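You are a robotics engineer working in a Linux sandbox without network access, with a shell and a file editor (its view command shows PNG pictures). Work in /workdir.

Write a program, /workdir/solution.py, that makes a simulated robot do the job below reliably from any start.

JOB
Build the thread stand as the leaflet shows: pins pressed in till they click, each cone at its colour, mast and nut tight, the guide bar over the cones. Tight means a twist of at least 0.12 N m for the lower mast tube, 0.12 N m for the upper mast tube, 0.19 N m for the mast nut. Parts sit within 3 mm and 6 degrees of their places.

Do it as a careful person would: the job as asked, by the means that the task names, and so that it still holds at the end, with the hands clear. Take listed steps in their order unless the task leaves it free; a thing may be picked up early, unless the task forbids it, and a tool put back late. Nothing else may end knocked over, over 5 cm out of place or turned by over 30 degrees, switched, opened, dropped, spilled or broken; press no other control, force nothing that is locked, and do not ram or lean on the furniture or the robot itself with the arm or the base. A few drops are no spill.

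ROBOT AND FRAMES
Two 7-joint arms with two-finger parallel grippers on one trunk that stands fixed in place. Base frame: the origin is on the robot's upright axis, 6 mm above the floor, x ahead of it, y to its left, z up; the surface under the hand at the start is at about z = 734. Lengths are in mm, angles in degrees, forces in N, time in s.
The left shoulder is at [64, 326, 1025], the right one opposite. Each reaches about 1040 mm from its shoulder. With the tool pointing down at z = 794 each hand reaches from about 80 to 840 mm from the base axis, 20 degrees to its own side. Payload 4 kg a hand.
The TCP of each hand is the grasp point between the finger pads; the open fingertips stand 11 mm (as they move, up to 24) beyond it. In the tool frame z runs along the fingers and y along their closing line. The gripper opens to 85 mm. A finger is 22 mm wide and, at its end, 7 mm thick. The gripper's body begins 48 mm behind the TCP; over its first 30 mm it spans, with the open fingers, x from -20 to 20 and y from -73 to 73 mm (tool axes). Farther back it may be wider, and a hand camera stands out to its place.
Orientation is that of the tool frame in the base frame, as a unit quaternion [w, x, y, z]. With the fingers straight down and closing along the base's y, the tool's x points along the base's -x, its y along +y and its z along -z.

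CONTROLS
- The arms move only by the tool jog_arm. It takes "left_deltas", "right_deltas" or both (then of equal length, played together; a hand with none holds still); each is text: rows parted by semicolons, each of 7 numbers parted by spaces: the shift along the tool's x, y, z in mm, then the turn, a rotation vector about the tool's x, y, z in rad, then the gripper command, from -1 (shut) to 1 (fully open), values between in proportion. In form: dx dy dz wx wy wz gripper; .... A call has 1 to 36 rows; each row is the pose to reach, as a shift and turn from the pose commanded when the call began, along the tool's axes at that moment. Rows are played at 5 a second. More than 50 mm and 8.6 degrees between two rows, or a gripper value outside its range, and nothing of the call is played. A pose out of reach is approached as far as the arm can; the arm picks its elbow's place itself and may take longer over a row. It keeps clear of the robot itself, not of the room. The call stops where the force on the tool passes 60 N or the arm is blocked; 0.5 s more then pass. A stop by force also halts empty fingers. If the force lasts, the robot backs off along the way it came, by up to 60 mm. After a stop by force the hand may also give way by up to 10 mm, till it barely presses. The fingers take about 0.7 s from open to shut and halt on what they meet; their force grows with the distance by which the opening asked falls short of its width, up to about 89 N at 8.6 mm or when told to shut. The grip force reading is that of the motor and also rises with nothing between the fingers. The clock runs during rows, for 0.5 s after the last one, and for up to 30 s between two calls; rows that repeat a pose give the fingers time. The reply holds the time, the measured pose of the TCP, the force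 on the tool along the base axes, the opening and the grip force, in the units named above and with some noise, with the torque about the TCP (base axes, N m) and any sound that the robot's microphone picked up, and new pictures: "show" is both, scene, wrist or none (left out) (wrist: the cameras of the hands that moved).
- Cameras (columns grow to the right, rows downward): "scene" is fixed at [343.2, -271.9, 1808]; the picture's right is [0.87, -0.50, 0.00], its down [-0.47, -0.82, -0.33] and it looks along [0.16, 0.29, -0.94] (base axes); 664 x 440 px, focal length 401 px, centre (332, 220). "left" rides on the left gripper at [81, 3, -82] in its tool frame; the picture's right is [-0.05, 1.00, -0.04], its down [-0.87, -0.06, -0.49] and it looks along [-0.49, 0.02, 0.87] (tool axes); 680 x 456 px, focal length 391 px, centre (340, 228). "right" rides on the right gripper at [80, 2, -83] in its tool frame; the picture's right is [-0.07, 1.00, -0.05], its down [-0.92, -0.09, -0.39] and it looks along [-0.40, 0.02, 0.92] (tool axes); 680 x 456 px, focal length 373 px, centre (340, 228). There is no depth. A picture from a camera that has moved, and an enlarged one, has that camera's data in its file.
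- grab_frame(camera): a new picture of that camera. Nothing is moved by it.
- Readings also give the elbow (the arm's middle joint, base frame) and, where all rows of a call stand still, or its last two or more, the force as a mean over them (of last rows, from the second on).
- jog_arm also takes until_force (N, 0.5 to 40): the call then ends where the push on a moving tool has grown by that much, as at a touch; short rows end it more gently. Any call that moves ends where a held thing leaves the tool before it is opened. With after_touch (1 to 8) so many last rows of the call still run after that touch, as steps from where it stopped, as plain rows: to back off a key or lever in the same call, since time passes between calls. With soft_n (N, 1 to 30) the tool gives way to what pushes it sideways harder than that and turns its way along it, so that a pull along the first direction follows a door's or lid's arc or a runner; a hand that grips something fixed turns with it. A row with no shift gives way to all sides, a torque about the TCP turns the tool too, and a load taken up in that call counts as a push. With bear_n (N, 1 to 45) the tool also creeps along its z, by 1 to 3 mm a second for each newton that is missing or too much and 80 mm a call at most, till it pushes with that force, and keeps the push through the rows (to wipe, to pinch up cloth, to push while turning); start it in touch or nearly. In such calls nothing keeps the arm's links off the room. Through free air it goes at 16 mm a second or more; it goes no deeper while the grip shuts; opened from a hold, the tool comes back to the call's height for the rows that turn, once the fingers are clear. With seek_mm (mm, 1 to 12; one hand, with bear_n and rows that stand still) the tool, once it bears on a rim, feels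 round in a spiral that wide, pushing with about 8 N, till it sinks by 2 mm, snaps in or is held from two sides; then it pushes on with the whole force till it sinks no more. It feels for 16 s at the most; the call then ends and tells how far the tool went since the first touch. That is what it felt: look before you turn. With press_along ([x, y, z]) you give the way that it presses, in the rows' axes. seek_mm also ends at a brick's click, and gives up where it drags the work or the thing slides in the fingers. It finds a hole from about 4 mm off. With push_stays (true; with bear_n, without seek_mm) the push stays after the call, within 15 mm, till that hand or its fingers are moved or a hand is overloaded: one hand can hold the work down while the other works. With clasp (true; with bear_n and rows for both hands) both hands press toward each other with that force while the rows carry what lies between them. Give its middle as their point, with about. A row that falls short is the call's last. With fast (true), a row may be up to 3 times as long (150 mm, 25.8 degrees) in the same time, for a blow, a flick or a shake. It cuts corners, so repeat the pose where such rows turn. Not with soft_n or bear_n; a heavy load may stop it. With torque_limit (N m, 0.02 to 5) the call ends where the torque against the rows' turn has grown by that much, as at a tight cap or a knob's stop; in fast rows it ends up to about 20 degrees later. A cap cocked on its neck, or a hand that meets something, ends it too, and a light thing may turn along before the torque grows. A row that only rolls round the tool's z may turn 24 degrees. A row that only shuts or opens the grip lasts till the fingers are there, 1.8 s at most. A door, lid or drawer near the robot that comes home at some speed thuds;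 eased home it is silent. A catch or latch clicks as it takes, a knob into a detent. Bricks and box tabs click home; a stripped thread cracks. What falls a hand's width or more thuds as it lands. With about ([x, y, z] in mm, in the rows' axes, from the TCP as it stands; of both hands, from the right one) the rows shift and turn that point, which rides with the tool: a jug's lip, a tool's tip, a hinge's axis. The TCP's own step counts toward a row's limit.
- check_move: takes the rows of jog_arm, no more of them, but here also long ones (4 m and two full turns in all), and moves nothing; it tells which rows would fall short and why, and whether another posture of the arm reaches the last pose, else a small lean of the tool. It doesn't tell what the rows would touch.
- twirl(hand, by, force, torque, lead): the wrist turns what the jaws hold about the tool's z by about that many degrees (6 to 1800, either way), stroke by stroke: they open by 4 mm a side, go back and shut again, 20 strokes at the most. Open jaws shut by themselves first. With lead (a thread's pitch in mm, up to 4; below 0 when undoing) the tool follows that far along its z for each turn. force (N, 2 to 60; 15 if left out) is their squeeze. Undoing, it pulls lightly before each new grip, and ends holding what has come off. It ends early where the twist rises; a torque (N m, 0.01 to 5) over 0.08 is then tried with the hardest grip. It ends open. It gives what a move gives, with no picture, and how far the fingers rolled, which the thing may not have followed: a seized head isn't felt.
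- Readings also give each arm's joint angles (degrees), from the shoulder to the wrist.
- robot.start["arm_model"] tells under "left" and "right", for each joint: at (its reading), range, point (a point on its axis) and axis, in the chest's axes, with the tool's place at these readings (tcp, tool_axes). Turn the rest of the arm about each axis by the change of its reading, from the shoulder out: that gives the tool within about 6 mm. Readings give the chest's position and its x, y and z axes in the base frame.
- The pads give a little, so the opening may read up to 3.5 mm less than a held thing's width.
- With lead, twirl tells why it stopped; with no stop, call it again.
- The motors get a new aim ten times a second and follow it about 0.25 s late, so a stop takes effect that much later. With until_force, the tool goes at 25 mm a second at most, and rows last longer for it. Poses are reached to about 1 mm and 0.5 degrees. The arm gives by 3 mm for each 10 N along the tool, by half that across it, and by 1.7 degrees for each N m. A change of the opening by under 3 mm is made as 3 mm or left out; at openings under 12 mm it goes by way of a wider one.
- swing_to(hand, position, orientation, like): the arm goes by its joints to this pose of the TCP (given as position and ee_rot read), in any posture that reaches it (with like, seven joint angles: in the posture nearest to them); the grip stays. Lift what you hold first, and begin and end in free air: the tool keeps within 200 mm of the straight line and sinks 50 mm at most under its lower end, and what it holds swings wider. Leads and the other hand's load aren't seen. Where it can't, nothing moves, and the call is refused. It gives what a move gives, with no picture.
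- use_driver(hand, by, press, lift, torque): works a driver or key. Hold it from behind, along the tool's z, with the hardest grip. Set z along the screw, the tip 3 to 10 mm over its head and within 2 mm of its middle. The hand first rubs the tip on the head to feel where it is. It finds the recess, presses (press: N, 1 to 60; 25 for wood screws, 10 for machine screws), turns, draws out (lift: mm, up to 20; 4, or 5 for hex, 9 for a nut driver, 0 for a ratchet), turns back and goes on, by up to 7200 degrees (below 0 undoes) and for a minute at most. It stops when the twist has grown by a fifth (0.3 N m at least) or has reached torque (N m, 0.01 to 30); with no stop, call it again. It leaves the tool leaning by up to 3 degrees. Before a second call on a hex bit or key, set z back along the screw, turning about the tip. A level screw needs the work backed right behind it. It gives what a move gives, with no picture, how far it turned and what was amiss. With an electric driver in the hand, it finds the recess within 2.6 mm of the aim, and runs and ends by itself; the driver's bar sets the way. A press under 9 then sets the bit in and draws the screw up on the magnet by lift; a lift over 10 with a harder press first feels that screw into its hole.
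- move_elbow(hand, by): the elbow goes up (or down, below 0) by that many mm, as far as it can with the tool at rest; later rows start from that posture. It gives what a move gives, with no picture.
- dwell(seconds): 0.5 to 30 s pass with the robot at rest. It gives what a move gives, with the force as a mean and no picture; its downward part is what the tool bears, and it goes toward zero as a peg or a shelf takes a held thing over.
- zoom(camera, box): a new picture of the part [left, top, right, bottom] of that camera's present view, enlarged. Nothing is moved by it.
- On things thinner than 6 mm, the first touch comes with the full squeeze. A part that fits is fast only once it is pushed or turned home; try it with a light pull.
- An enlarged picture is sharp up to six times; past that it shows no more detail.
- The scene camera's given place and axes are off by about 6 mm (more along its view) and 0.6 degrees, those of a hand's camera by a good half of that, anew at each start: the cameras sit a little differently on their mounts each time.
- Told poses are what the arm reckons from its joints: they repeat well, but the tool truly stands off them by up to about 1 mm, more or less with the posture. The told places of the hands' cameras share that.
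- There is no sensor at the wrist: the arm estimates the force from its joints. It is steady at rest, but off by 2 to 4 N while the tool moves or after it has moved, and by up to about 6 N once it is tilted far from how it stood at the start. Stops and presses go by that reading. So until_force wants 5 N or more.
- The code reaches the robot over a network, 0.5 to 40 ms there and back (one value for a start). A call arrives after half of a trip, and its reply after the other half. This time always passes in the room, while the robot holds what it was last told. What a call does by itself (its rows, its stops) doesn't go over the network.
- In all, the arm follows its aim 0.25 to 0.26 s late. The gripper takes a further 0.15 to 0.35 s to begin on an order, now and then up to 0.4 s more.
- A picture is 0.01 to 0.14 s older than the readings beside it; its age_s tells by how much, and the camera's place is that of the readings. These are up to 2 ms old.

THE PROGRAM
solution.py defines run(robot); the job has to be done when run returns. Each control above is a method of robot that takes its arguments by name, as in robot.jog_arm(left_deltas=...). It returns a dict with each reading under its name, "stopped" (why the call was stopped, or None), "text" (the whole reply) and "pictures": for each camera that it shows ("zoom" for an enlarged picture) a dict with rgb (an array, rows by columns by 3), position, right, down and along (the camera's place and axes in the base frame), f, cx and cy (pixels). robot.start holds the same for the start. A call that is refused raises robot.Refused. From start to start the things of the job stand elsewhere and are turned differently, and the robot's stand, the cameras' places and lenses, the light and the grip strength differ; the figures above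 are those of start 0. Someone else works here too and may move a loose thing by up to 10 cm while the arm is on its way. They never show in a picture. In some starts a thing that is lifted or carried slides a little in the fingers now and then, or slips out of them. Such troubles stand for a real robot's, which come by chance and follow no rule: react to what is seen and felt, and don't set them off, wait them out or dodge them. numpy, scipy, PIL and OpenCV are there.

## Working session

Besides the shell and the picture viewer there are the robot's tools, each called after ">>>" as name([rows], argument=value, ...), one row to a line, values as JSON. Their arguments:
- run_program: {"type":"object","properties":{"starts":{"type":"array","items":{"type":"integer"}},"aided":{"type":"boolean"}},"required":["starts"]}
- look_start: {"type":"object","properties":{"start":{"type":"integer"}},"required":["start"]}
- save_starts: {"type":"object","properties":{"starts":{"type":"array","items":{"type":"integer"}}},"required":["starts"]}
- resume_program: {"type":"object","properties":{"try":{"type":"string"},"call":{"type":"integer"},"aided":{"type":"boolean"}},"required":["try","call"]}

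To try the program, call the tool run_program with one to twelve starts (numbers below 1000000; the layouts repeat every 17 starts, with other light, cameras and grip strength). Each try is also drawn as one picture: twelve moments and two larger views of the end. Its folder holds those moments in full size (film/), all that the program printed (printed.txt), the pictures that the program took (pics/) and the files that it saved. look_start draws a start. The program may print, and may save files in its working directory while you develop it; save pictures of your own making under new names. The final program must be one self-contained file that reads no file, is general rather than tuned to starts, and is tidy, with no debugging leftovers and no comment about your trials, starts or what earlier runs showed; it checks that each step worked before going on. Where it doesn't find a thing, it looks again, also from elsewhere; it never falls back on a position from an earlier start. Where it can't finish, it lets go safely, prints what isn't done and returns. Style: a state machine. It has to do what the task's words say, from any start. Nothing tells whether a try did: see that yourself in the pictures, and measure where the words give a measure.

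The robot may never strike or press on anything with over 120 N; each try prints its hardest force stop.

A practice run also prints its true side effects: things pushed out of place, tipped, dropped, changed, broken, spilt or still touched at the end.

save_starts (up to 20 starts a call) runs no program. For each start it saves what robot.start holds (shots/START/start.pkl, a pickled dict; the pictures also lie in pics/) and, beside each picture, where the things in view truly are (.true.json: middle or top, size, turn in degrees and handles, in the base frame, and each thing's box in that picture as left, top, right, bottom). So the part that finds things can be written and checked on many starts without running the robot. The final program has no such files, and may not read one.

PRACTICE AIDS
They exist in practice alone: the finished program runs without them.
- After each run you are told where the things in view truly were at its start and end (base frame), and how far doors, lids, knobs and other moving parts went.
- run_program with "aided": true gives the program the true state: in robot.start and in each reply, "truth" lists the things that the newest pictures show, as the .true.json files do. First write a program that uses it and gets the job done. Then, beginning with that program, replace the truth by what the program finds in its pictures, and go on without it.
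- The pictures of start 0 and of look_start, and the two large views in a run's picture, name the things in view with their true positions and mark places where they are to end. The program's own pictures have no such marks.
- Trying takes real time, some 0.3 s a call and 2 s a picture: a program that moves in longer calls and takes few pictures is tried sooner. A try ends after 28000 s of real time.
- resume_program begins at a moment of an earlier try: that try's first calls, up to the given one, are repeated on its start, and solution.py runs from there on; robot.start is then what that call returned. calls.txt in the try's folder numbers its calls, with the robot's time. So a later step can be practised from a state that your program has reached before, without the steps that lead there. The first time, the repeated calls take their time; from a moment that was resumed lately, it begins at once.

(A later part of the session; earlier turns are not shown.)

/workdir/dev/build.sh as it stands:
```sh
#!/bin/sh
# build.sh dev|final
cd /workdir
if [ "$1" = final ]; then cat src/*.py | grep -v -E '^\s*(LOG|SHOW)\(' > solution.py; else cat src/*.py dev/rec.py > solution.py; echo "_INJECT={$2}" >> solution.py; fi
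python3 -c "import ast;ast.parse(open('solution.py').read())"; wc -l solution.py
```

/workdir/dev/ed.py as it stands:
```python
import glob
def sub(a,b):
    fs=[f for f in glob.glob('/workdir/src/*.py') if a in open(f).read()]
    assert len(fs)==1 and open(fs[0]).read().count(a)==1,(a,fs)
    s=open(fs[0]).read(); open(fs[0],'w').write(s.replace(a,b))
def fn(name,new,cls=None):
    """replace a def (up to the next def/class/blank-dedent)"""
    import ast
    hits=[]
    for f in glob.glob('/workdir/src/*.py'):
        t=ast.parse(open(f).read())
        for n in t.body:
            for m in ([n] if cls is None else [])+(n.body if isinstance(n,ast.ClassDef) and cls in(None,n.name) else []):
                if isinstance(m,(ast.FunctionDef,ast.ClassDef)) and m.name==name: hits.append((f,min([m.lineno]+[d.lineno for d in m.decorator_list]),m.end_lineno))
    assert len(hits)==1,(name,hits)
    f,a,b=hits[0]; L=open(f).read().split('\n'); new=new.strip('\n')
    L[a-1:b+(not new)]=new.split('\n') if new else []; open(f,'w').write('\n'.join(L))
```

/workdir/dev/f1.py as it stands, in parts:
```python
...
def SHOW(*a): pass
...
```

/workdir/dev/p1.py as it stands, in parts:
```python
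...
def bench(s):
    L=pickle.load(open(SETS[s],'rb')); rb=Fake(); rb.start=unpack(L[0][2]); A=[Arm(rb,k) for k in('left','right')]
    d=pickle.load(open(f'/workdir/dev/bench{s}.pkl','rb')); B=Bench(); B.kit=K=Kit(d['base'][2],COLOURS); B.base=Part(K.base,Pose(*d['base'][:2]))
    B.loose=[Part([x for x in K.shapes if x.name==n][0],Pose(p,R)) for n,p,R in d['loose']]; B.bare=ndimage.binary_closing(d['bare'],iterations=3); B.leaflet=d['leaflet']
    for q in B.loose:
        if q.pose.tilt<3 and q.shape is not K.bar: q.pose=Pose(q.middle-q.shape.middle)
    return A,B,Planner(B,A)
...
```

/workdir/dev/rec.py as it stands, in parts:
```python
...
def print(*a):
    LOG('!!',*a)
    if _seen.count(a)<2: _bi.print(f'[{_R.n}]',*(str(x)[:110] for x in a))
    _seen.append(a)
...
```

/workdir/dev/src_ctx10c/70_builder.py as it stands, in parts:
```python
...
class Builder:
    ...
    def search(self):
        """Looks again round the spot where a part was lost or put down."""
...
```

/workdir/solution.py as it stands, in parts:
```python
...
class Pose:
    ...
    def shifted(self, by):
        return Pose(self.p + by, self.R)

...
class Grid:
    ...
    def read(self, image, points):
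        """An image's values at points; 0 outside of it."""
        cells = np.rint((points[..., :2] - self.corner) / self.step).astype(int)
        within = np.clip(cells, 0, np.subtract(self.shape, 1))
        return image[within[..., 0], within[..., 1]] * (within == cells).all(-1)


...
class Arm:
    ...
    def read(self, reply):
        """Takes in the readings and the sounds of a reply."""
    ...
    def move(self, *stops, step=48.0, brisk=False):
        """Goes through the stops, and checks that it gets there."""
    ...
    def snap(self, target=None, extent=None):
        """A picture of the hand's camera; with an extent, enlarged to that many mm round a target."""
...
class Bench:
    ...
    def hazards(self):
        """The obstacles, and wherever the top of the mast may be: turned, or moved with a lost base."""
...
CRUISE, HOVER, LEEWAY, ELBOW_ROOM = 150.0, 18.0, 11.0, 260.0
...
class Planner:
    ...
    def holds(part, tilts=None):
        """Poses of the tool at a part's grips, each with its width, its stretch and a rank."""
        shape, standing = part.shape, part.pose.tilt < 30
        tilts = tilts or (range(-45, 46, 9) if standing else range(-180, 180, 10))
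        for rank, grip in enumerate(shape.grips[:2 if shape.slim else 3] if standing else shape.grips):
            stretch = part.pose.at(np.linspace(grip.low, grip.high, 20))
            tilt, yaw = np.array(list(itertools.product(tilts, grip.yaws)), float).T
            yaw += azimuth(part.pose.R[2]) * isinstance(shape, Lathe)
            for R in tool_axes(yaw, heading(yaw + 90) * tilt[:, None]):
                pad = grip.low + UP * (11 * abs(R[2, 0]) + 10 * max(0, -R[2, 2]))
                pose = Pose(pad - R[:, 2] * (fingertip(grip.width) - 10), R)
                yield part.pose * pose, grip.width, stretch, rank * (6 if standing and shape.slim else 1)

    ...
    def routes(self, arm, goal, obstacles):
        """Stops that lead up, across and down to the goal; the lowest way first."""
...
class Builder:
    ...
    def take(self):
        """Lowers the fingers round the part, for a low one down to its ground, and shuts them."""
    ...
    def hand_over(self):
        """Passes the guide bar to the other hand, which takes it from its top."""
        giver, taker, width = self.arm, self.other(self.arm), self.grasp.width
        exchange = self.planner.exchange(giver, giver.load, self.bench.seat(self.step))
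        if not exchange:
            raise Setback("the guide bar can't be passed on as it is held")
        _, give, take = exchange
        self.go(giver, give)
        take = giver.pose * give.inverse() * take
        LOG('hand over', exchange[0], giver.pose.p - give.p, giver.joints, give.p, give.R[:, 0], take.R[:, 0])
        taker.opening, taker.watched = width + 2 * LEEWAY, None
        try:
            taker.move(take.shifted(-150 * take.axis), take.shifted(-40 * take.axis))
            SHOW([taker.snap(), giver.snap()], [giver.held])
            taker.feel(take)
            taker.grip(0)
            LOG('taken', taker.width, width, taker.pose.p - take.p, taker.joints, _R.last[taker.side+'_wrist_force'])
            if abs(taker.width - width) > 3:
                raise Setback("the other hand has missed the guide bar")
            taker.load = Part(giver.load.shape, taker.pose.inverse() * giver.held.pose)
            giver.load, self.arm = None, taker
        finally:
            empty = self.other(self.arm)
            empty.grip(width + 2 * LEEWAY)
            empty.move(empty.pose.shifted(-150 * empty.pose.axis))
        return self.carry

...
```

View /workdir/runs/034_start206/film.png

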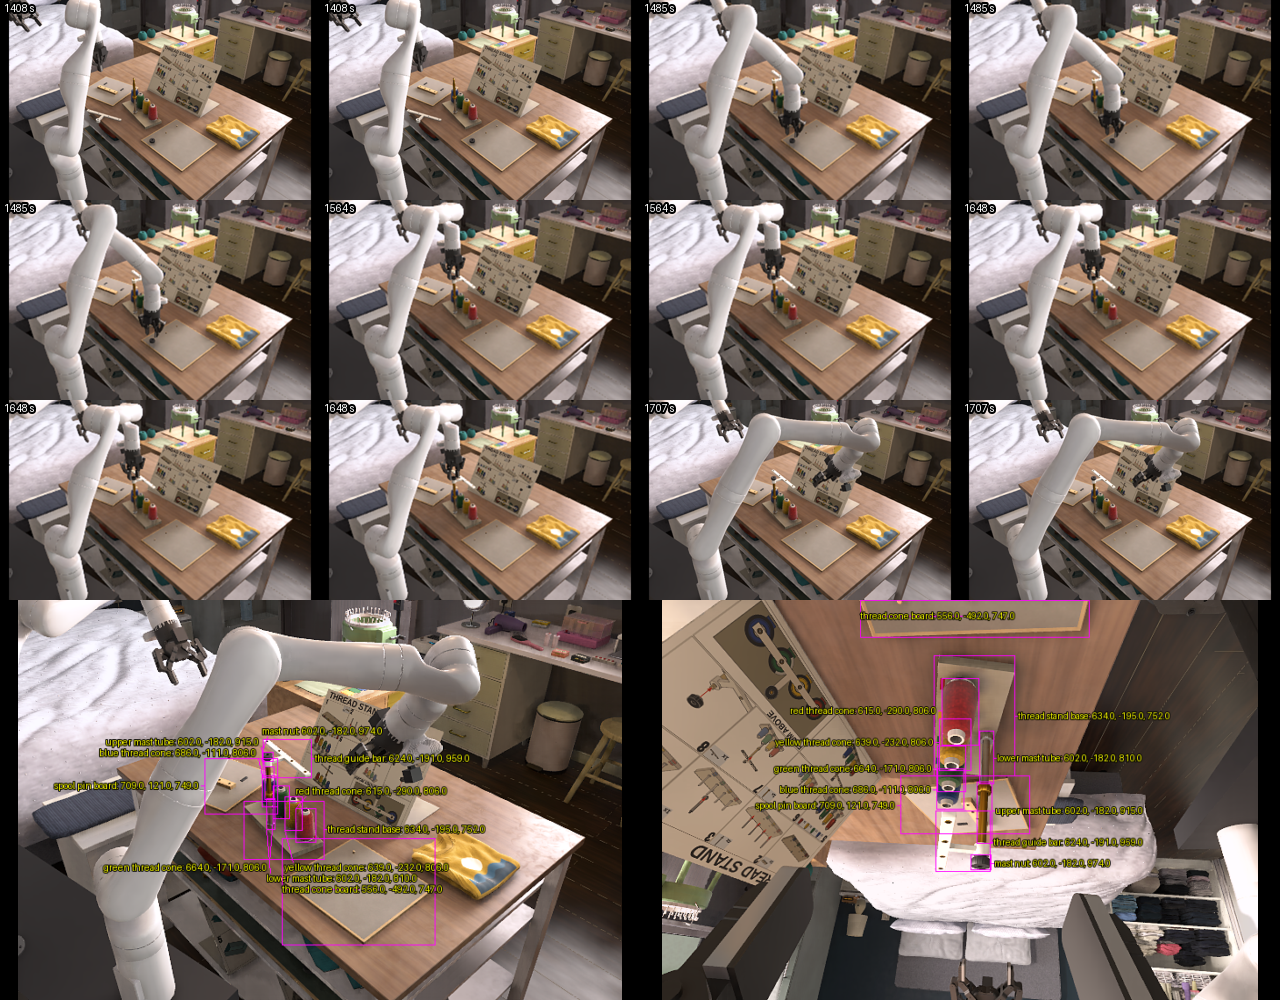

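```bash
cd /workdir && cat > /tmp/e.py <<'E'
exec(open('/workdir/dev/ed.py').read())
sub('''        taker.opening, taker.watched = width + 2 * LEEWAY, None
        try:
            taker.move(take.shifted(-150 * take.axis), take.shifted(-40 * take.axis))
            SHOW([taker.snap(), giver.snap()], [giver.held])
''','''        ready, taker.opening, taker.watched = take.shifted(-150 * take.axis), width + 2 * LEEWAY, None
        taker.move(*next(self.planner.routes(taker, ready, self.bench.hazards()), [ready]))
        try:
            taker.move(take.shifted(-40 * take.axis))
''')
sub('''        """Poses of the tool at a part's grips, each with its width, its stretch and a rank."""
''','''        """Poses of the tool at a part's grips, each with its width, its stretch and a rank.

        The last grips of a rod or of the guide bar serve only where it has fallen over."""
''')
E
python3 /tmp/e.py; dev/build.sh final; python3 dev/unused.py solution.py; awk 'length>110{print FILENAME": "FNR": "length}' solution.py; grep -n -E "LOG|SHOW|_R\b|truth|pickle|open\(" solution.py; timeout 250 python3 dev/f1.py 0 28 28 | tail -2 & timeout 250 python3 dev/f1.py 0 19 19 | tail -2; wait; cp -r src dev/src_ctx10d; cp solution.py dev/final_A.py
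```

```text
2226 solution.py
unused def __mul__
unused var rest {'tilt'}
no doc meet 8
no doc coordinates 6
no doc poses 6
no doc options 8
no doc climb 8
unused attr set()
The thread stand is built.
28: ('drag', (65, array([-61.08,  22.23,   0.  ])), array([653.2 ,  75.62, 748.89])) piL1.6 piL0.9 piL0.7 piL0.7 loR2.2 loL0.8 hoL0.7 hoL1.3 hoL0.2 hoL1.1 blR1.4 grR0.7 yeR1.0 reR0.2 upR2.0 upL1.4 guL0.9 nuR2.7 nuL1.5 sim 543s real 29s
The thread stand is built.
19: piR2.1 piL2.5 piL1.8 piL1.7 loR0.4 hoR0.9 hoR1.4 hoR2.6 hoL1.5 blR0.5 grR4.9>ST grR0.2 yeR0.1 reR0.1 upR0.1 guL1.2>ST guR1.2 nuR0.2 sim 583s real 45s
```

```bash
cd /workdir && cmp solution.py dev/final_A.py && ls runs | tail -3 && df -h /workdir | tail -1
```

```text
032_start206
033_start206
034_start206
/dev/vda        252G   11G   71G  13% /
```

>>> run_program(starts=[306,307,308,309,310,311,312,313])

```text
start 306: the program ran to its end; ended at 1387 s after 729 calls; force stops 0; side effects: none; picture: runs/035_start306/film.png
truly, at the start (base frame, mm): thread stand base middle [641.0, 28.0, 747.0], turned 56.0 degrees; cone holder middle [540.0, 480.0, 757.0], turned 175.0 degrees; red thread cone middle [660.0, -273.0, 783.0], turned 80.0 degrees; cone holder middle [575.0, 411.0, 757.0], turned 167.0 degrees; yellow thread cone middle [524.0, -274.0, 783.0], turned -59.0 degrees; cone holder middle [537.0, 362.0, 757.0], turned -157.0 degrees; green thread cone middle [678.0, -394.0, 783.0], turned -44.0 degrees; cone holder middle [504.0, 239.0, 757.0], turned 77.0 degrees; blue thread cone middle [574.0, -456.0, 775.0], turned 177.0 degrees; thread guide bar middle [705.0, 352.0, 749.0], turned 39.0 degrees; spool pin middle [626.0, 401.0, 781.0], turned -10.0 degrees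; spool pin middle [595.0, 360.0, 779.0], turned 69.0 degrees; spool pin middle [614.0, 327.0, 781.0], turned -10.0 degrees; spool pin middle [584.0, 309.0, 779.0], turned 170.0 degrees; lower mast tube middle [675.0, -195.0, 793.0], turned 79.0 degrees; upper mast tube middle [627.0, -208.0, 801.0], turned -178.0 degrees
truly, at the end (base frame, mm): thread stand base middle [641.0, 28.0, 747.0], turned 56.0 degrees; cone holder middle [638.0, -7.0, 768.0], turned 44.0 degrees; red thread cone middle [604.0, -58.0, 798.0], turned 96.0 degrees; yellow thread cone middle [638.0, -6.0, 798.0], turned 17.0 degrees; green thread cone middle [672.0, 43.0, 798.0], turned -8.0 degrees; blue thread cone middle [707.0, 96.0, 798.0], turned -97.0 degrees; thread guide bar middle [633.0, 34.0, 944.0], turned 56.0 degrees; spool pin middle [638.0, -7.0, 777.0], turned 35.0 degrees; spool pin middle [604.0, -58.0, 777.0], turned -111.0 degrees; spool pin middle [672.0, 44.0, 777.0], turned 144.0 degrees; lower mast tube middle [613.0, 47.0, 802.0], turned -1.0 degrees; upper mast tube middle [613.0, 47.0, 902.0], turned 134.0 degrees; mast nut middle [613.0, 47.0, 959.0], turned -127.0 degrees; spool pin board middle [630.0, 343.0, 744.0], turned -100.0 degrees
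Setback: the left arm stopped in row 17 (left hand): the held thing left the tool; the commanded pose is now the measured one
Setback: the pin can't be put in place as it is held
Setback: the pin can't be put in place as it is held
Setback: the pin can't be put in place as it is held
Setback: the right arm stopped in row 5 (right hand): the held thing left the tool; the commanded pose is now the measured one
The thread stand is built.

start 307: the program ran to its end; ended at 1209 s after 614 calls; force stops 0; side effects: none; picture: runs/035_start307/film.png
truly, at the start (base frame, mm): thread stand base middle [598.0, -135.0, 744.0], turned 152.0 degrees; cone holder middle [551.0, 313.0, 746.0], turned 12.0 degrees; red thread cone middle [463.0, -417.0, 781.0], turned -178.0 degrees; cone holder middle [615.0, 228.0, 755.0], turned -105.0 degrees; yellow thread cone middle [560.0, -464.0, 781.0], turned -56.0 degrees; cone holder middle [563.0, 183.0, 755.0], turned -118.0 degrees; green thread cone middle [515.0, -523.0, 781.0], turned 177.0 degrees; cone holder middle [503.0, 124.0, 752.0], turned -38.0 degrees; blue thread cone middle [559.0, -626.0, 773.0], turned -60.0 degrees; thread guide bar middle [716.0, 109.0, 747.0], turned -134.0 degrees; spool pin middle [695.0, 221.0, 779.0], turned 158.0 degrees; spool pin middle [676.0, 189.0, 779.0], turned -31.0 degrees; spool pin middle [657.0, 156.0, 779.0], turned -31.0 degrees; spool pin middle [638.0, 124.0, 779.0], turned -31.0 degrees; lower mast tube middle [587.0, -379.0, 791.0], turned -50.0 degrees; upper mast tube middle [521.0, -325.0, 799.0], turned -139.0 degrees
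truly, at the end (base frame, mm): thread stand base middle [598.0, -135.0, 744.0], turned 152.0 degrees; red thread cone middle [689.0, -164.0, 796.0], turned -136.0 degrees; yellow thread cone middle [633.0, -135.0, 796.0], turned -4.0 degrees; green thread cone middle [580.0, -106.0, 796.0], turned -161.0 degrees; blue thread cone middle [524.0, -76.0, 796.0], turned 2.0 degrees; thread guide bar middle [592.0, -144.0, 944.0], turned 154.0 degrees; lower mast tube middle [582.0, -165.0, 800.0], turned 116.0 degrees; upper mast tube middle [582.0, -165.0, 902.0], turned 17.0 degrees; mast nut middle [582.0, -165.0, 959.0], turned 52.0 degrees; thread cone board middle [501.0, -419.0, 740.0], turned -108.0 degrees; spool pin board middle [678.0, 166.0, 742.0], turned -121.0 degrees
Setback: the cone holder is not between the fingers
The thread stand is built.

start 308: the program ran to its end; ended at 1327 s after 711 calls; force stops 0; side effects: none; picture: runs/035_start308/film.png
truly, at the start (base frame, mm): thread stand base middle [634.0, -195.0, 752.0], turned 69.0 degrees; cone holder middle [623.0, 221.0, 763.0], turned -108.0 degrees; red thread cone middle [450.0, -564.0, 790.0], turned 93.0 degrees; cone holder middle [625.0, 139.0, 763.0], turned 70.0 degrees; yellow thread cone middle [469.0, -484.0, 790.0], turned -5.0 degrees; cone holder middle [639.0, 63.0, 763.0], turned 103.0 degrees; green thread cone middle [610.0, -706.0, 760.0], turned 164.0 degrees; cone holder middle [626.0, 2.0, 763.0], turned -77.0 degrees; blue thread cone middle [678.0, -495.0, 790.0], turned 57.0 degrees; thread guide bar middle [782.0, 113.0, 755.0], turned -101.0 degrees; spool pin middle [691.0, 179.0, 788.0], turned 3.0 degrees; spool pin middle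 [693.0, 140.0, 788.0], turned 166.0 degrees; spool pin middle [696.0, 101.0, 788.0], turned 7.0 degrees; spool pin middle [691.0, 35.0, 786.0], turned -147.0 degrees; lower mast tube middle [631.0, -432.0, 801.0], turned -13.0 degrees; upper mast tube middle [572.0, -406.0, 809.0], turned 145.0 degrees
truly, at the end (base frame, mm): thread stand base middle [634.0, -195.0, 752.0], turned 69.0 degrees; red thread cone middle [616.0, -293.0, 806.0], turned 131.0 degrees; yellow thread cone middle [639.0, -232.0, 806.0], turned 33.0 degrees; green thread cone middle [663.0, -172.0, 806.0], turned -81.0 degrees; blue thread cone middle [685.0, -112.0, 806.0], turned 126.0 degrees; thread guide bar middle [624.0, -192.0, 958.0], turned 69.0 degrees; lower mast tube middle [602.0, -183.0, 810.0], turned 149.0 degrees; upper mast tube middle [602.0, -183.0, 915.0], turned -63.0 degrees; mast nut middle [602.0, -183.0, 974.0], turned -26.0 degrees; spool pin board middle [709.0, 121.0, 749.0], turned -87.0 degrees; thread cone board middle [552.0, -489.0, 747.0], turned -100.0 degrees; small yellow t-shirt middle [781.0, -673.0, 749.0], its own corners (two of the hem, then the upper outer ends) [[777.0, -561.0, 752.0], [851.0, -578.0, 747.0], [853.0, -658.0, 748.0], [724.0, -631.0, 750.0]], the middle of its top edge [800.0, -564.0, 748.0], 27% lying open
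Setback: the left arm stopped in row 4 (left hand): the held thing left the tool; the commanded pose is now the measured one
Setback: the right arm stopped in row 6 (right hand): the held thing left the tool; the commanded pose is now the measured one
Setback: the mast nut does not go onto its seat
Setback: the mast nut does not go onto its seat
Setback: the mast nut does not go onto its seat
The thread stand is built.

start 309: the program ran to its end; ended at 1233 s after 694 calls; force stops 0; side effects: none; picture: runs/035_start309/film.png
truly, at the start (base frame, mm): thread stand base middle [714.0, 194.0, 763.0], turned 106.0 degrees; cone holder middle [541.0, 606.0, 774.0], turned -119.0 degrees; red thread cone middle [749.0, -239.0, 802.0], turned 50.0 degrees; cone holder middle [502.0, 523.0, 774.0], turned -68.0 degrees; yellow thread cone middle [566.0, -225.0, 793.0], turned 116.0 degrees; cone holder middle [531.0, 427.0, 774.0], turned 158.0 degrees; green thread cone middle [760.0, -87.0, 802.0], turned 142.0 degrees; cone holder middle [484.0, 367.0, 774.0], turned -56.0 degrees; blue thread cone middle [656.0, -281.0, 802.0], turned -70.0 degrees; thread guide bar middle [621.0, 519.0, 766.0], turned 86.0 degrees; spool pin middle [557.0, 553.0, 799.0], turned 1.0 degrees; spool pin middle [563.0, 514.0, 799.0], turned 8.0 degrees; spool pin middle [569.0, 475.0, 799.0], turned -176.0 degrees; spool pin middle [575.0, 436.0, 799.0], turned 8.0 degrees; lower mast tube middle [683.0, -31.0, 813.0], turned 51.0 degrees; upper mast tube middle [761.0, -32.0, 821.0], turned -75.0 degrees
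truly, at the end (base frame, mm): thread stand base middle [705.0, 198.0, 763.0], turned 105.0 degrees; red thread cone middle [748.0, 109.0, 817.0], turned 135.0 degrees; cone holder middle [731.0, 171.0, 786.0], turned -22.0 degrees; yellow thread cone middle [731.0, 171.0, 817.0], turned 100.0 degrees; green thread cone middle [714.0, 234.0, 817.0], turned 137.0 degrees; blue thread cone middle [696.0, 298.0, 817.0], turned 35.0 degrees; thread guide bar middle [694.0, 195.0, 972.0], turned 105.0 degrees; spool pin middle [747.0, 109.0, 795.0], turned 17.0 degrees; spool pin middle [730.0, 171.0, 795.0], turned -26.0 degrees; lower mast tube middle [671.0, 189.0, 821.0], turned -103.0 degrees; upper mast tube middle [671.0, 189.0, 928.0], turned 111.0 degrees; mast nut middle [671.0, 189.0, 987.0], turned -131.0 degrees; spool pin board middle [581.0, 497.0, 761.0], turned -82.0 degrees
Setback: the cone holder is not where it was
Setback: the guide bar is not on its seat
The thread stand is built.

start 310: the program ran to its end; ended at 1127 s after 573 calls; force stops 0; side effects: none; picture: runs/035_start310/film.png
truly, at the start (base frame, mm): thread stand base middle [513.0, -94.0, 753.0], turned 158.0 degrees; cone holder middle [454.0, 382.0, 763.0], turned -98.0 degrees; red thread cone middle [565.0, -333.0, 790.0], turned -71.0 degrees; cone holder middle [425.0, 297.0, 763.0], turned -20.0 degrees; yellow thread cone middle [353.0, -301.0, 781.0], turned 33.0 degrees; cone holder middle [446.0, 247.0, 763.0], turned -51.0 degrees; green thread cone middle [564.0, -442.0, 790.0], turned -5.0 degrees; cone holder middle [438.0, 134.0, 763.0], turned 94.0 degrees; blue thread cone middle [470.0, -524.0, 781.0], turned -19.0 degrees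; thread guide bar middle [600.0, 274.0, 755.0], turned 114.0 degrees; spool pin middle [514.0, 331.0, 787.0], turned -43.0 degrees; spool pin middle [520.0, 294.0, 787.0], turned 39.0 degrees; spool pin middle [499.0, 271.0, 785.0], turned 81.0 degrees; spool pin middle [506.0, 203.0, 785.0], turned 38.0 degrees; lower mast tube middle [543.0, -245.0, 800.0], turned 13.0 degrees; upper mast tube middle [606.0, -276.0, 808.0], turned 146.0 degrees
truly, at the end (base frame, mm): thread stand base middle [513.0, -94.0, 753.0], turned 158.0 degrees; red thread cone middle [607.0, -113.0, 805.0], turned -52.0 degrees; yellow thread cone middle [550.0, -90.0, 805.0], turned 72.0 degrees; green thread cone middle [491.0, -67.0, 805.0], turned 23.0 degrees; blue thread cone middle [433.0, -44.0, 805.0], turned 40.0 degrees; thread guide bar middle [510.0, -104.0, 953.0], turned 158.0 degrees; lower mast tube middle [501.0, -126.0, 808.0], turned -163.0 degrees; upper mast tube middle [501.0, -126.0, 911.0], turned -30.0 degrees; mast nut middle [501.0, -126.0, 967.0], turned 109.0 degrees; spool pin board middle [536.0, 277.0, 750.0], turned -82.0 degrees; thread cone board middle [525.0, -332.0, 748.0], turned -92.0 degrees
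The thread stand is built.

start 311: the program ran to its end; ended at 1360 s after 698 calls; force stops 0; side effects: none; picture: runs/035_start311/film.png
truly, at the start (base frame, mm): thread stand base middle [498.0, 18.0, 745.0], turned -10.0 degrees; cone holder middle [400.0, 408.0, 756.0], turned -59.0 degrees; red thread cone middle [566.0, -402.0, 783.0], turned -78.0 degrees; cone holder middle [441.0, 331.0, 756.0], turned -103.0 degrees; yellow thread cone middle [481.0, -332.0, 783.0], turned 127.0 degrees; cone holder middle [422.0, 280.0, 756.0], turned 59.0 degrees; green thread cone middle [670.0, -520.0, 764.0], turned -61.0 degrees; cone holder middle [419.0, 195.0, 756.0], turned 131.0 degrees; blue thread cone middle [454.0, -525.0, 774.0], turned 16.0 degrees; thread guide bar middle [585.0, 257.0, 747.0], turned 101.0 degrees; spool pin middle [499.0, 368.0, 781.0], turned -5.0 degrees; spool pin middle [495.0, 329.0, 781.0], turned 155.0 degrees; spool pin middle [491.0, 290.0, 781.0], turned 99.0 degrees; spool pin middle [488.0, 252.0, 781.0], turned -95.0 degrees; lower mast tube middle [498.0, -273.0, 794.0], turned 41.0 degrees; upper mast tube middle [603.0, -290.0, 802.0], turned 18.0 degrees
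truly, at the end (base frame, mm): thread stand base middle [498.0, 18.0, 745.0], turned -10.0 degrees; red thread cone middle [399.0, 18.0, 799.0], turned -31.0 degrees; cone holder middle [526.0, -4.0, 767.0], turned 168.0 degrees; yellow thread cone middle [463.0, 7.0, 799.0], turned 48.0 degrees; green thread cone middle [526.0, -4.0, 799.0], turned 100.0 degrees; blue thread cone middle [589.0, -15.0, 799.0], turned 75.0 degrees; thread guide bar middle [499.0, 29.0, 953.0], turned -11.0 degrees; spool pin middle [527.0, -4.0, 777.0], turned 115.0 degrees; spool pin middle [463.0, 6.0, 777.0], turned 71.0 degrees; lower mast tube middle [504.0, 53.0, 803.0], turned -103.0 degrees; upper mast tube middle [504.0, 53.0, 909.0], turned -114.0 degrees; mast nut middle [504.0, 53.0, 968.0], turned 46.0 degrees; spool pin board middle [508.0, 309.0, 742.0], turned -95.0 degrees; thread cone board middle [508.0, -350.0, 740.0], turned -97.0 degrees
Setback: the left arm stopped in row 17 (left hand): the held thing left the tool; the commanded pose is now the measured one
Setback: the right arm stopped in row 5 (right hand): the held thing left the tool; the commanded pose is now the measured one
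The thread stand is built.

start 312: the program ran to its end; ended at 1171 s after 586 calls; force stops 0; side effects: none; picture: runs/035_start312/film.png
truly, at the start (base frame, mm): thread stand base middle [547.0, -64.0, 752.0], turned 58.0 degrees; cone holder middle [471.0, 369.0, 763.0], turned -122.0 degrees; red thread cone middle [514.0, -375.0, 791.0], turned -60.0 degrees; cone holder middle [473.0, 275.0, 763.0], turned -52.0 degrees; yellow thread cone middle [546.0, -487.0, 791.0], turned -113.0 degrees; cone holder middle [457.0, 218.0, 763.0], turned -89.0 degrees; green thread cone middle [369.0, -388.0, 791.0], turned -26.0 degrees; cone holder middle [525.0, 153.0, 763.0], turned -132.0 degrees; blue thread cone middle [474.0, -477.0, 791.0], turned -43.0 degrees; thread guide bar middle [644.0, 248.0, 755.0], turned 31.0 degrees; spool pin middle [523.0, 315.0, 786.0], turned 117.0 degrees; spool pin middle [545.0, 279.0, 788.0], turned 134.0 degrees; spool pin middle [546.0, 239.0, 788.0], turned -69.0 degrees; spool pin middle [547.0, 199.0, 788.0], turned 112.0 degrees; lower mast tube middle [567.0, -284.0, 802.0], turned -152.0 degrees; upper mast tube middle [504.0, -293.0, 810.0], turned 12.0 degrees
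truly, at the end (base frame, mm): thread stand base middle [547.0, -64.0, 752.0], turned 58.0 degrees; red thread cone middle [509.0, -155.0, 807.0], turned -33.0 degrees; cone holder middle [544.0, -101.0, 775.0], turned 157.0 degrees; yellow thread cone middle [544.0, -101.0, 807.0], turned -5.0 degrees; green thread cone middle [580.0, -46.0, 807.0], turned 43.0 degrees; cone holder middle [580.0, -46.0, 775.0], turned -33.0 degrees; blue thread cone middle [615.0, 10.0, 807.0], turned 4.0 degrees; thread guide bar middle [538.0, -58.0, 963.0], turned 58.0 degrees; spool pin middle [579.0, -46.0, 784.0], turned -91.0 degrees; spool pin middle [544.0, -101.0, 784.0], turned 70.0 degrees; lower mast tube middle [517.0, -45.0, 811.0], turned 99.0 degrees; upper mast tube middle [517.0, -45.0, 918.0], turned -98.0 degrees; mast nut middle [517.0, -45.0, 978.0], turned -129.0 degrees; thread cone board middle [494.0, -382.0, 747.0], turned -97.0 degrees; spool pin board middle [560.0, 259.0, 749.0], turned -89.0 degrees
Setback: the mast nut does not go onto its seat
The thread stand is built.

start 313: the program ran to its end; ended at 1195 s after 609 calls; force stops 0; side effects: none; picture: runs/035_start313/film.png
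truly, at the start (base frame, mm): thread stand base middle [636.0, 142.0, 757.0], turned -149.0 degrees; cone holder middle [580.0, 542.0, 767.0], turned -91.0 degrees; red thread cone middle [605.0, -214.0, 793.0], turned 101.0 degrees; cone holder middle [493.0, 459.0, 759.0], turned -76.0 degrees; yellow thread cone middle [723.0, -127.0, 793.0], turned 171.0 degrees; cone holder middle [560.0, 442.0, 767.0], turned -151.0 degrees; green thread cone middle [777.0, -288.0, 793.0], turned 77.0 degrees; cone holder middle [547.0, 371.0, 767.0], turned 117.0 degrees; blue thread cone middle [683.0, -306.0, 793.0], turned 156.0 degrees; thread guide bar middle [698.0, 467.0, 760.0], turned 50.0 degrees; spool pin middle [643.0, 524.0, 791.0], turned -3.0 degrees; spool pin middle [641.0, 487.0, 791.0], turned -149.0 degrees; spool pin middle [639.0, 450.0, 791.0], turned -3.0 degrees; spool pin middle [618.0, 407.0, 789.0], turned -67.0 degrees; lower mast tube middle [774.0, -91.0, 803.0], turned 133.0 degrees; upper mast tube middle [695.0, -89.0, 811.0], turned 152.0 degrees
truly, at the end (base frame, mm): thread stand base middle [636.0, 142.0, 757.0], turned -149.0 degrees; red thread cone middle [707.0, 204.0, 808.0], turned 162.0 degrees; yellow thread cone middle [655.0, 172.0, 808.0], turned 163.0 degrees; green thread cone middle [601.0, 140.0, 808.0], turned 98.0 degrees; blue thread cone middle [549.0, 109.0, 808.0], turned -163.0 degrees; thread guide bar middle [642.0, 134.0, 954.0], turned -151.0 degrees; lower mast tube middle [653.0, 113.0, 812.0], turned -4.0 degrees; upper mast tube middle [653.0, 113.0, 913.0], turned 24.0 degrees; mast nut middle [653.0, 113.0, 969.0], turned 170.0 degrees; spool pin board middle [654.0, 467.0, 754.0], turned -93.0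 degrees
Setback: the cone holder is not where it was
The thread stand is built.
```

```bash
cd /workdir; ls runs/035_start308 | head; ls runs/035_start308/pics 2>/dev/null | wc -l; sed -n '560,640p' runs/035_start308/calls.txt | cut -c1-170
```

```text
calls.txt
film
film.png
pics
printed.txt
solution.py
388
560 977.5 s jog_arm
561 979.2 s jog_arm
562 980.5 s jog_arm
563 986.8 s jog_arm
564 988.1 s jog_arm
565 989.4 s jog_arm
566 990.5 s jog_arm
567 992.0 s jog_arm
568 992.0 s grab_frame
569 992.0 s zoom
570 992.1 s grab_frame
571 992.2 s zoom
572 992.4 s grab_frame
573 992.4 s zoom
574 993.1 s check_move
575 996.5 s jog_arm
576 996.5 s zoom
577 999.8 s jog_arm
578 1001.1 s jog_arm
579 1001.2 s check_move
580 1005.4 s jog_arm
581 1005.4 s grab_frame
582 1005.4 s zoom
583 1007.0 s jog_arm
584 1008.5 s jog_arm
585 1009.8 s jog_arm
586 1010.5 s jog_arm
587 1013.8 s jog_arm
588 1013.9 s check_move
589 1015.2 s jog_arm
590 1015.2 s grab_frame
591 1015.2 s zoom
592 1016.9 s jog_arm
593 1018.3 s jog_arm
594 1019.6 s jog_arm
595 1020.4 s jog_arm
596 1023.7 s jog_arm
597 1023.7 s check_move
598 1025.1 s jog_arm
599 1025.1 s grab_frame
600 1025.1 s zoom
601 1026.7 s jog_arm
602 1028.2 s jog_arm
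603 1029.5 s jog_arm
604 1030.3 s jog_arm
605 1033.6 s jog_arm
606 1033.8 s check_move
607 1038.3 s jog_arm
608 1041.0 s jog_arm
609 1043.4 s jog_arm
610 1044.5 s jog_arm
611 1046.2 s jog_arm
612 1046.3 s check_move
613 1049.8 s jog_arm
614 1049.8 s grab_frame
615 1049.9 s check_move
616 1051.7 s jog_arm
617 1051.7 s check_move
618 1053.8 s jog_arm
619 1053.8 s grab_frame
620 1053.9 s check_move
621 1057.0 s jog_arm
622 1060.2 s jog_arm
623 1067.5 s swing_to
624 1067.5 s check_move
625 1070.4 s jog_arm
626 1070.4 s grab_frame
627 1070.5 s check_move
628 1072.7 s jog_arm
629 1072.7 s grab_frame
630 1075.8 s check_move
631 1078.6 s jog_arm
632 1081.9 s jog_arm
633 1090.5 s swing_to
634 1090.5 s check_move
635 1093.0 s jog_arm
636 1093.0 s zoom
637 1096.4 s jog_arm
638 1097.7 s jog_arm
639 1097.8 s check_move
640 1101.0 s jog_arm
```

```bash
cd /workdir && for d in runs/02[4-8]_* runs/03[14]_*; do [ -f $d/log.txt ] || continue; python3 - $d <<'E'
import sys,re
t=open(sys.argv[1]+'/log.txt').read(); i=t.find('PLAN mast nut')
if i>0:
    s=re.search(r'size (\S+)',t); t=t[i:]
    print(sys.argv[1][5:], s and s[1], ' | '.join(re.sub(r'\s+',' ',x) for x in re.findall(r'(support .*|anchor .*|held [^\]]*\]|height .*|BEAR .*|VERIFY mast nut[^\]]*\])',t) if not x.startswith(('support','anchor')))[:200])
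E
done; ls runs/035_start308/pics | sed -n '300,388p' | grep png | tr '\n' ' '
```

```text
024_start137 0.97 held 0.67 0.67 [0.1 0.1 0.5] | height [ 0.2 -0.2 9. ] | BEAR [ 0.2 -0.2 8.9] | VERIFY mast nut 0.64 [ 0.1 -1. -0. ]
024_start138 1.00 held 0.67 0.67 [ 0.6 -0.5 -0.9] | height [ 0.3 -0.1 7.1] | VERIFY mast nut 0.59 [ 0.1 -0.7 1.1]
024_start149 0.98 held 0.46 0.46 [0.6 0.3 0.1] | height [-0.6 -0.5 1.2] | VERIFY mast nut 0.52 [ 0.2 -0.5 1.7] | VERIFY mast nut 0.31 [-0.6 -0.2 -2. ] | VERIFY mast nut 0.48 [-0.1 -1.1 -3.9]
025_start153 0.96 held 0.65 0.65 [-0. -0. -0.2] | height [-0. -0.8 7.5] | VERIFY mast nut 0.63 [-0.1 0.1 -0.6]
025_start156 1.01 
026_start202 1.03 held 0.64 0.64 [-0.2 -0.2 0.2] | height [0. 0. 5.9] | VERIFY mast nut 0.58 [-0.5 -0.4 0.4]
026_start204 0.96 held 0.54 0.54 [0.4 0.6 0.1] | height [ 0.5 -0.6 7.4] | VERIFY mast nut 0.63 [-0.2 -0.9 7.5] | VERIFY mast nut 0.58 [-0.1 -0.7 -0.5] | VERIFY mast nut 0.45 [ 0.3 -0.2 -1.1]
026_start210 1.02 held 0.66 0.66 [ 0.5 0.7 -0.9] | height [ 0. -0.2 6.9] | VERIFY mast nut 0.63 [-0.4 -0.8 0.9]
027_start190 1.01 held 0.59 0.59 [ 0.2 -0.1 1.3] | height [0. 0.5 6. ] | VERIFY mast nut 0.65 [ 0.8 -0.6 7.2] | VERIFY mast nut 0.52 [-0.2 -1.1 0.9]
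027_start195 1.01 held 0.66 0.66 [ 0.6 -0.7 -0.5] | height [ 0.5 -0.7 7. ] | VERIFY mast nut 0.62 [-0.9 -0.4 0.9]
027_start196 0.99 held 0.57 0.57 [-0.5 -0.2 0.1] | height [0.2 0.2 7.3] | VERIFY mast nut 0.56 [ 0.2 -0.7 7.3] | VERIFY mast nut 0.45 [-0.8 -0.2 -0.5]
027_start197 0.96 held 0.61 0.61 [0.2 0.1 1.1] | height [ 0.3 -0.3 5. ] | VERIFY mast nut 0.68 [-0.2 -0.4 7.2] | VERIFY mast nut 0.53 [-0.3 -1.3 0.9]
027_start198 0.95 held 0.40 0.40 [-0.3 0.7 0.1] | height [-0.3 -0.2 6.5] | VERIFY mast nut 0.63 [-0.2 -0.3 7.6] | VERIFY mast nut 0.57 [ 0.1 -1.1 1. ]
027_start199 0.98 held 0.60 0.60 [-0.2 0.1 0.3] | height [-0.1 0.5 6.3] | VERIFY mast nut 0.54 [-0.2 0.3 0.6]
027_start201 1.01 held 0.57 0.57 [ 0.4 -0.6 0.4] | height [-0. 0.1 9.4] | BEAR [0.2 0.2 9.3] | VERIFY mast nut 0.58 [-0.2 -0.7 0.7]
027_start204 0.96 held 0.54 0.54 [ 0.6 -0.1 0.1] | height [ 0.4 -0.2 7.4] | VERIFY mast nut 0.59 [-0.7 -1.2 8.3] | VERIFY mast nut 0.57 [-0.2 -1.3 -0.2]
028_start200 0.98 held 0.53 0.53 [ 1.5 -0.4 -1. ] | height [0.6 0.6 6.4] | VERIFY mast nut 0.62 [0.3 0.1 6.9] | VERIFY mast nut 0.60 [ 0.1 -0.6 -0.3]
028_start203 0.97 held 0.60 0.60 [ 0.9 -0. -0.6] | height [ 0.4 -0.6 6.3] | VERIFY mast nut 0.57 [-0.2 -0.8 0.6]
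028_start205 0.97 held 0.62 0.62 [ 0.8 0.4 -1.2] | height [ 0.5 -0.1 6.6] | VERIFY mast nut 0.63 [-0.2 -0.1 0.8]
028_start208 0.97 held 0.61 0.61 [ 1.3 0.2 -1. ] | height [ 0.2 -0.5 7.7] | VERIFY mast nut 0.58 [-0.6 -0. 7.8] | VERIFY mast nut 0.61 [ 0.1 -0.1 1. ]
028_start209 1.01 held 0.60 0.60 [ 1.2 -0.1 0.4] | height [ 0.1 -0.4 7.9] | VERIFY mast nut 0.60 [ 0.3 -0.8 1.1]
028_start211 0.96 held 0.60 0.60 [-0.2 -0.4 -0. ] | height [-0.1 -0.3 7.9] | VERIFY mast nut 0.66 [ 0. -0.3 8.7] | VERIFY mast nut 0.60 [ 0.5 -0.1 0.6]
028_start219 1.02 held 0.56 0.56 [ 0.4 0.6 -0.4] | height [-0.1 -0.6 6.5] | VERIFY mast nut 0.56 [-0. -1. 0.4]
031_start206 None held 0.64 0.64 [ 1.2 -0.3 -0.8] | height [ 0.1 -0.9 6.4] | VERIFY mast nut 0.57 [ 0. -0.7 1. ]
034_start206 None held 0.60 0.60 [ 0.4 0. -0.9] | height [0.4 0. 6.4] | VERIFY mast nut 0.55 [-0.1 -0.7 0.9]
556_zoom.png 559_right.png 560_zoom.png 565_left.png 578_right.png 581_right.png 588_right.png 595_right.png 598_right.png 607_right.png 608_zoom.png 617_right.png 618_zoom.png 619_right.png 620_zoom.png 621_right.png 622_zoom.png 625_zoom.png 630_right.png 631_zoom.png 639_right.png 640_zoom.png 649_right.png 650_zoom.png 664_right.png 669_right.png 676_right.png 679_right.png 687_zoom.png 692_right.png 693_zoom.png 745_right.png 746_zoom.png 748_right.png 749_zoom.png 751_right.png 752_zoom.png 754_right.png 755_zoom.png 758_right.png 759_zoom.png 760_right.png 761_zoom.png 762_right.png 763_zoom.png 
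```

```bash
cd /workdir && python3 - <<'E'
import cv2,numpy as np
d='runs/035_start308/pics/'
ims=[cv2.resize(cv2.imread(d+f+'.png'),(453,304)) for f in ('631_zoom','650_zoom','693_zoom','630_right','649_right','692_right')]
cv2.imwrite('v/a.png',np.vstack([np.hstack(ims[:3]),np.hstack(ims[3:])]))
E
```

```text
(no output)
```

View /workdir/v/a.png

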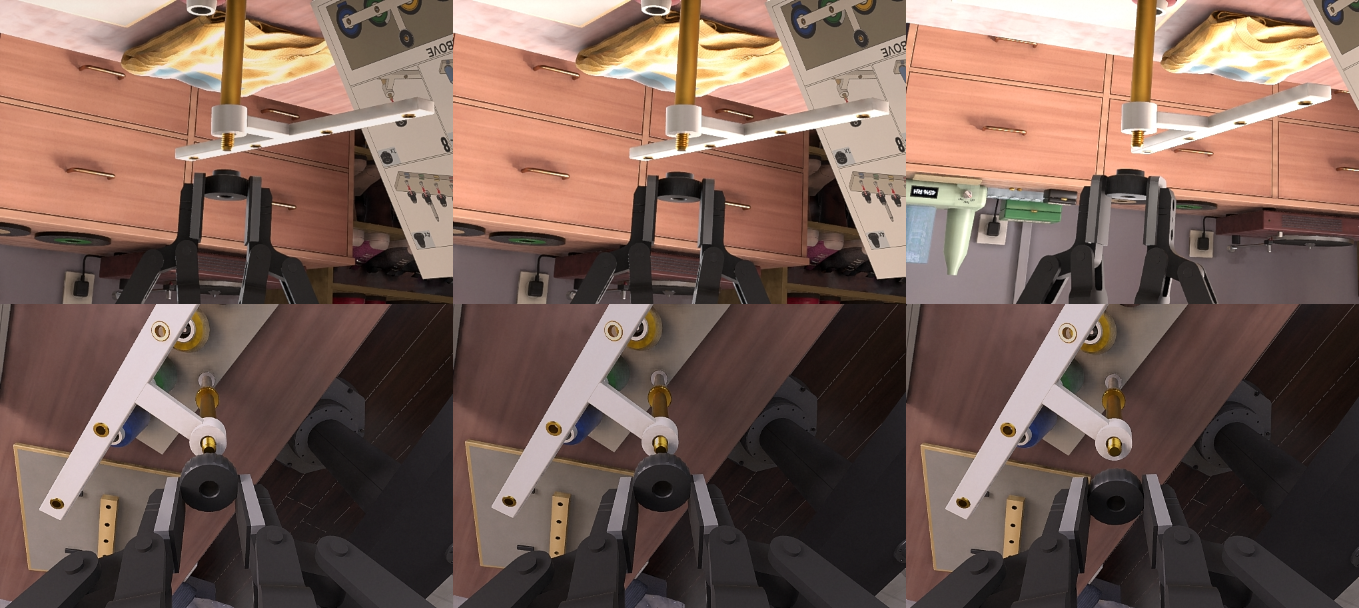

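>>> run_program(starts=[314,315,316,317])

```text
start 314: the program ran to its end; ended at 1086 s after 576 calls; force stops 0; side effects: none; picture: runs/036_start314/film.png
truly, at the start (base frame, mm): thread stand base middle [546.0, 23.0, 748.0], turned 97.0 degrees; cone holder middle [478.0, 490.0, 750.0], turned 51.0 degrees; red thread cone middle [612.0, -426.0, 786.0], turned -10.0 degrees; cone holder middle [434.0, 354.0, 758.0], turned 128.0 degrees; yellow thread cone middle [468.0, -375.0, 786.0], turned 122.0 degrees; cone holder middle [539.0, 205.0, 758.0], turned 126.0 degrees; green thread cone middle [643.0, -325.0, 786.0], turned -112.0 degrees; cone holder middle [657.0, 179.0, 750.0], turned 94.0 degrees; blue thread cone middle [474.0, -432.0, 786.0], turned -111.0 degrees; thread guide bar middle [591.0, 354.0, 750.0], turned 113.0 degrees; spool pin middle [505.0, 378.0, 783.0], turned -111.0 degrees; spool pin middle [514.0, 340.0, 783.0], turned 13.0 degrees; spool pin middle [523.0, 302.0, 783.0], turned 13.0 degrees; spool pin middle [532.0, 263.0, 783.0], turned -180.0 degrees; lower mast tube middle [603.0, -206.0, 797.0], turned -177.0 degrees; upper mast tube middle [537.0, -207.0, 805.0], turned 15.0 degrees
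truly, at the end (base frame, mm): thread stand base middle [546.0, 23.0, 748.0], turned 97.0 degrees; red thread cone middle [576.0, -71.0, 802.0], turned 27.0 degrees; yellow thread cone middle [567.0, -6.0, 802.0], turned -131.0 degrees; green thread cone middle [560.0, 58.0, 802.0], turned -55.0 degrees; blue thread cone middle [553.0, 123.0, 802.0], turned -9.0 degrees; thread guide bar middle [535.0, 21.0, 956.0], turned 96.0 degrees; spool pin middle [568.0, -7.0, 780.0], turned -18.0 degrees; spool pin middle [560.0, 57.0, 780.0], turned -9.0 degrees; lower mast tube middle [511.0, 18.0, 806.0], turned -45.0 degrees; upper mast tube middle [511.0, 18.0, 912.0], turned 147.0 degrees; mast nut middle [511.0, 18.0, 972.0], turned -33.0 degrees; spool pin board middle [533.0, 324.0, 745.0], turned -77.0 degrees; thread cone board middle [538.0, -313.0, 743.0], turned -92.0 degrees
Setback: the left arm stopped in row 9 (left hand): the held thing left the tool; the commanded pose is now the measured one
Setback: the mast nut does not go onto its seat
The thread stand is built.

start 315: the program ran to its end; ended at 1155 s after 590 calls; force stops 0; side effects: none; picture: runs/036_start315/film.png
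truly, at the start (base frame, mm): thread stand base middle [602.0, 93.0, 752.0], turned 122.0 degrees; cone holder middle [399.0, 523.0, 763.0], turned -58.0 degrees; red thread cone middle [681.0, -196.0, 789.0], turned -27.0 degrees; cone holder middle [389.0, 417.0, 763.0], turned 118.0 degrees; yellow thread cone middle [481.0, -256.0, 789.0], turned -94.0 degrees; cone holder middle [378.0, 328.0, 763.0], turned 153.0 degrees; green thread cone middle [712.0, -371.0, 781.0], turned -104.0 degrees; cone holder middle [413.0, 279.0, 763.0], turned -11.0 degrees; blue thread cone middle [619.0, -390.0, 781.0], turned 67.0 degrees; thread guide bar middle [518.0, 434.0, 755.0], turned 74.0 degrees; spool pin middle [410.0, 467.0, 785.0], turned -107.0 degrees; spool pin middle [445.0, 432.0, 787.0], turned 141.0 degrees; spool pin middle [455.0, 395.0, 787.0], turned 49.0 degrees; spool pin middle [466.0, 358.0, 787.0], turned 17.0 degrees; lower mast tube middle [624.0, -112.0, 800.0], turned -42.0 degrees; upper mast tube middle [546.0, -124.0, 808.0], turned 105.0 degrees
truly, at the end (base frame, mm): thread stand base middle [603.0, 93.0, 752.0], turned 121.0 degrees; red thread cone middle [668.0, 21.0, 805.0], turned 15.0 degrees; yellow thread cone middle [635.0, 75.0, 805.0], turned -123.0 degrees; green thread cone middle [602.0, 129.0, 805.0], turned -23.0 degrees; blue thread cone middle [569.0, 183.0, 805.0], turned 178.0 degrees; thread guide bar middle [594.0, 86.0, 956.0], turned 120.0 degrees; lower mast tube middle [573.0, 75.0, 809.0], turned 116.0 degrees; upper mast tube middle [574.0, 75.0, 913.0], turned -136.0 degrees; mast nut middle [574.0, 75.0, 971.0], turned 56.0 degrees; spool pin board middle [464.0, 417.0, 749.0], turned -73.0 degrees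; thread cone board middle [576.0, -203.0, 747.0], turned -83.0 degrees; thread stand leaflet middle [791.0, 214.0, 871.0], turned -80.0 degrees
The thread stand is built.

start 316: the program ran to its end; ended at 1291 s after 702 calls; force stops 0; side effects: none; picture: runs/036_start316/film.png
truly, at the start (base frame, mm): thread stand base middle [717.0, 16.0, 751.0], turned 84.0 degrees; cone holder middle [550.0, 472.0, 762.0], turned -120.0 degrees; red thread cone middle [708.0, -316.0, 788.0], turned -50.0 degrees; cone holder middle [582.0, 393.0, 762.0], turned -64.0 degrees; yellow thread cone middle [487.0, -297.0, 779.0], turned 41.0 degrees; cone holder middle [588.0, 314.0, 762.0], turned -155.0 degrees; green thread cone middle [653.0, -466.0, 779.0], turned 1.0 degrees; cone holder middle [556.0, 238.0, 753.0], turned -162.0 degrees; blue thread cone middle [631.0, -359.0, 788.0], turned -74.0 degrees; thread guide bar middle [756.0, 342.0, 753.0], turned 83.0 degrees; spool pin middle [662.0, 423.0, 785.0], turned 61.0 degrees; spool pin middle [668.0, 386.0, 785.0], turned -147.0 degrees; spool pin middle [673.0, 350.0, 785.0], turned 9.0 degrees; spool pin middle [689.0, 287.0, 783.0], turned -109.0 degrees; lower mast tube middle [668.0, -227.0, 798.0], turned -76.0 degrees; upper mast tube middle [730.0, -228.0, 806.0], turned -118.0 degrees
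truly, at the end (base frame, mm): thread stand base middle [666.0, 42.0, 751.0], turned 79.0 degrees; red thread cone middle [667.0, -51.0, 803.0], turned 20.0 degrees; yellow thread cone middle [678.0, 10.0, 803.0], turned -73.0 degrees; green thread cone middle [690.0, 70.0, 803.0], turned 20.0 degrees; blue thread cone middle [701.0, 130.0, 803.0], turned 15.0 degrees; thread guide bar middle [656.0, 44.0, 949.0], turned 79.0 degrees; lower mast tube middle [633.0, 49.0, 806.0], turned 108.0 degrees; upper mast tube middle [633.0, 48.0, 908.0], turned 55.0 degrees; mast nut middle [633.0, 48.0, 964.0], turned -113.0 degrees; thread cone board middle [653.0, -286.0, 747.0], turned -96.0 degrees; spool pin board middle [684.0, 370.0, 748.0], turned -81.0 degrees
Setback: the base is not where it was
Setback: the left arm stopped in row 11 (left hand): the held thing left the tool; the commanded pose is now the measured one
Setback: the right arm stopped in row 11 (right hand): the held thing left the tool; the commanded pose is now the measured one
The thread stand is built.

start 317: the program ran to its end; ended at 1251 s after 652 calls; force stops 0; side effects: none; picture: runs/036_start317/film.png
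truly, at the start (base frame, mm): thread stand base middle [714.0, 53.0, 745.0], turned -10.0 degrees; cone holder middle [580.0, 492.0, 756.0], turned 65.0 degrees; red thread cone middle [611.0, -244.0, 781.0], turned -53.0 degrees; cone holder middle [547.0, 372.0, 756.0], turned -146.0 degrees; yellow thread cone middle [806.0, -228.0, 781.0], turned -88.0 degrees; cone holder middle [721.0, 274.0, 753.0], turned -75.0 degrees; green thread cone middle [755.0, -403.0, 773.0], turned -122.0 degrees; cone holder middle [499.0, 292.0, 756.0], turned 121.0 degrees; blue thread cone middle [660.0, -293.0, 781.0], turned 92.0 degrees; thread guide bar middle [661.0, 406.0, 747.0], turned 75.0 degrees; spool pin middle [595.0, 450.0, 779.0], turned 147.0 degrees; spool pin middle [591.0, 413.0, 779.0], turned -6.0 degrees; spool pin middle [587.0, 377.0, 779.0], turned -107.0 degrees; spool pin middle [584.0, 340.0, 779.0], turned -171.0 degrees; lower mast tube middle [688.0, -145.0, 792.0], turned -158.0 degrees; upper mast tube middle [781.0, -118.0, 799.0], turned 129.0 degrees
truly, at the end (base frame, mm): thread stand base middle [653.0, 56.0, 745.0], turned 2.0 degrees; cone holder middle [746.0, 42.0, 767.0], turned -12.0 degrees; red thread cone middle [562.0, 36.0, 796.0], turned -31.0 degrees; yellow thread cone middle [623.0, 38.0, 796.0], turned -66.0 degrees; green thread cone middle [685.0, 41.0, 796.0], turned -58.0 degrees; cone holder middle [684.0, 41.0, 767.0], turned 2.0 degrees; blue thread cone middle [747.0, 43.0, 796.0], turned 154.0 degrees; thread guide bar middle [653.0, 66.0, 942.0], turned 1.0 degrees; spool pin middle [745.0, 42.0, 775.0], turned 121.0 degrees; lower mast tube middle [652.0, 89.0, 800.0], turned 126.0 degrees; upper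 mast tube middle [652.0, 89.0, 900.0], turned 3.0 degrees; mast nut middle [652.0, 89.0, 956.0], turned -169.0 degrees; spool pin board middle [603.0, 394.0, 743.0], turned -96.0 degrees; thread cone board middle [724.0, -213.0, 741.0], turned -80.0 degrees
The thread stand is built.
```

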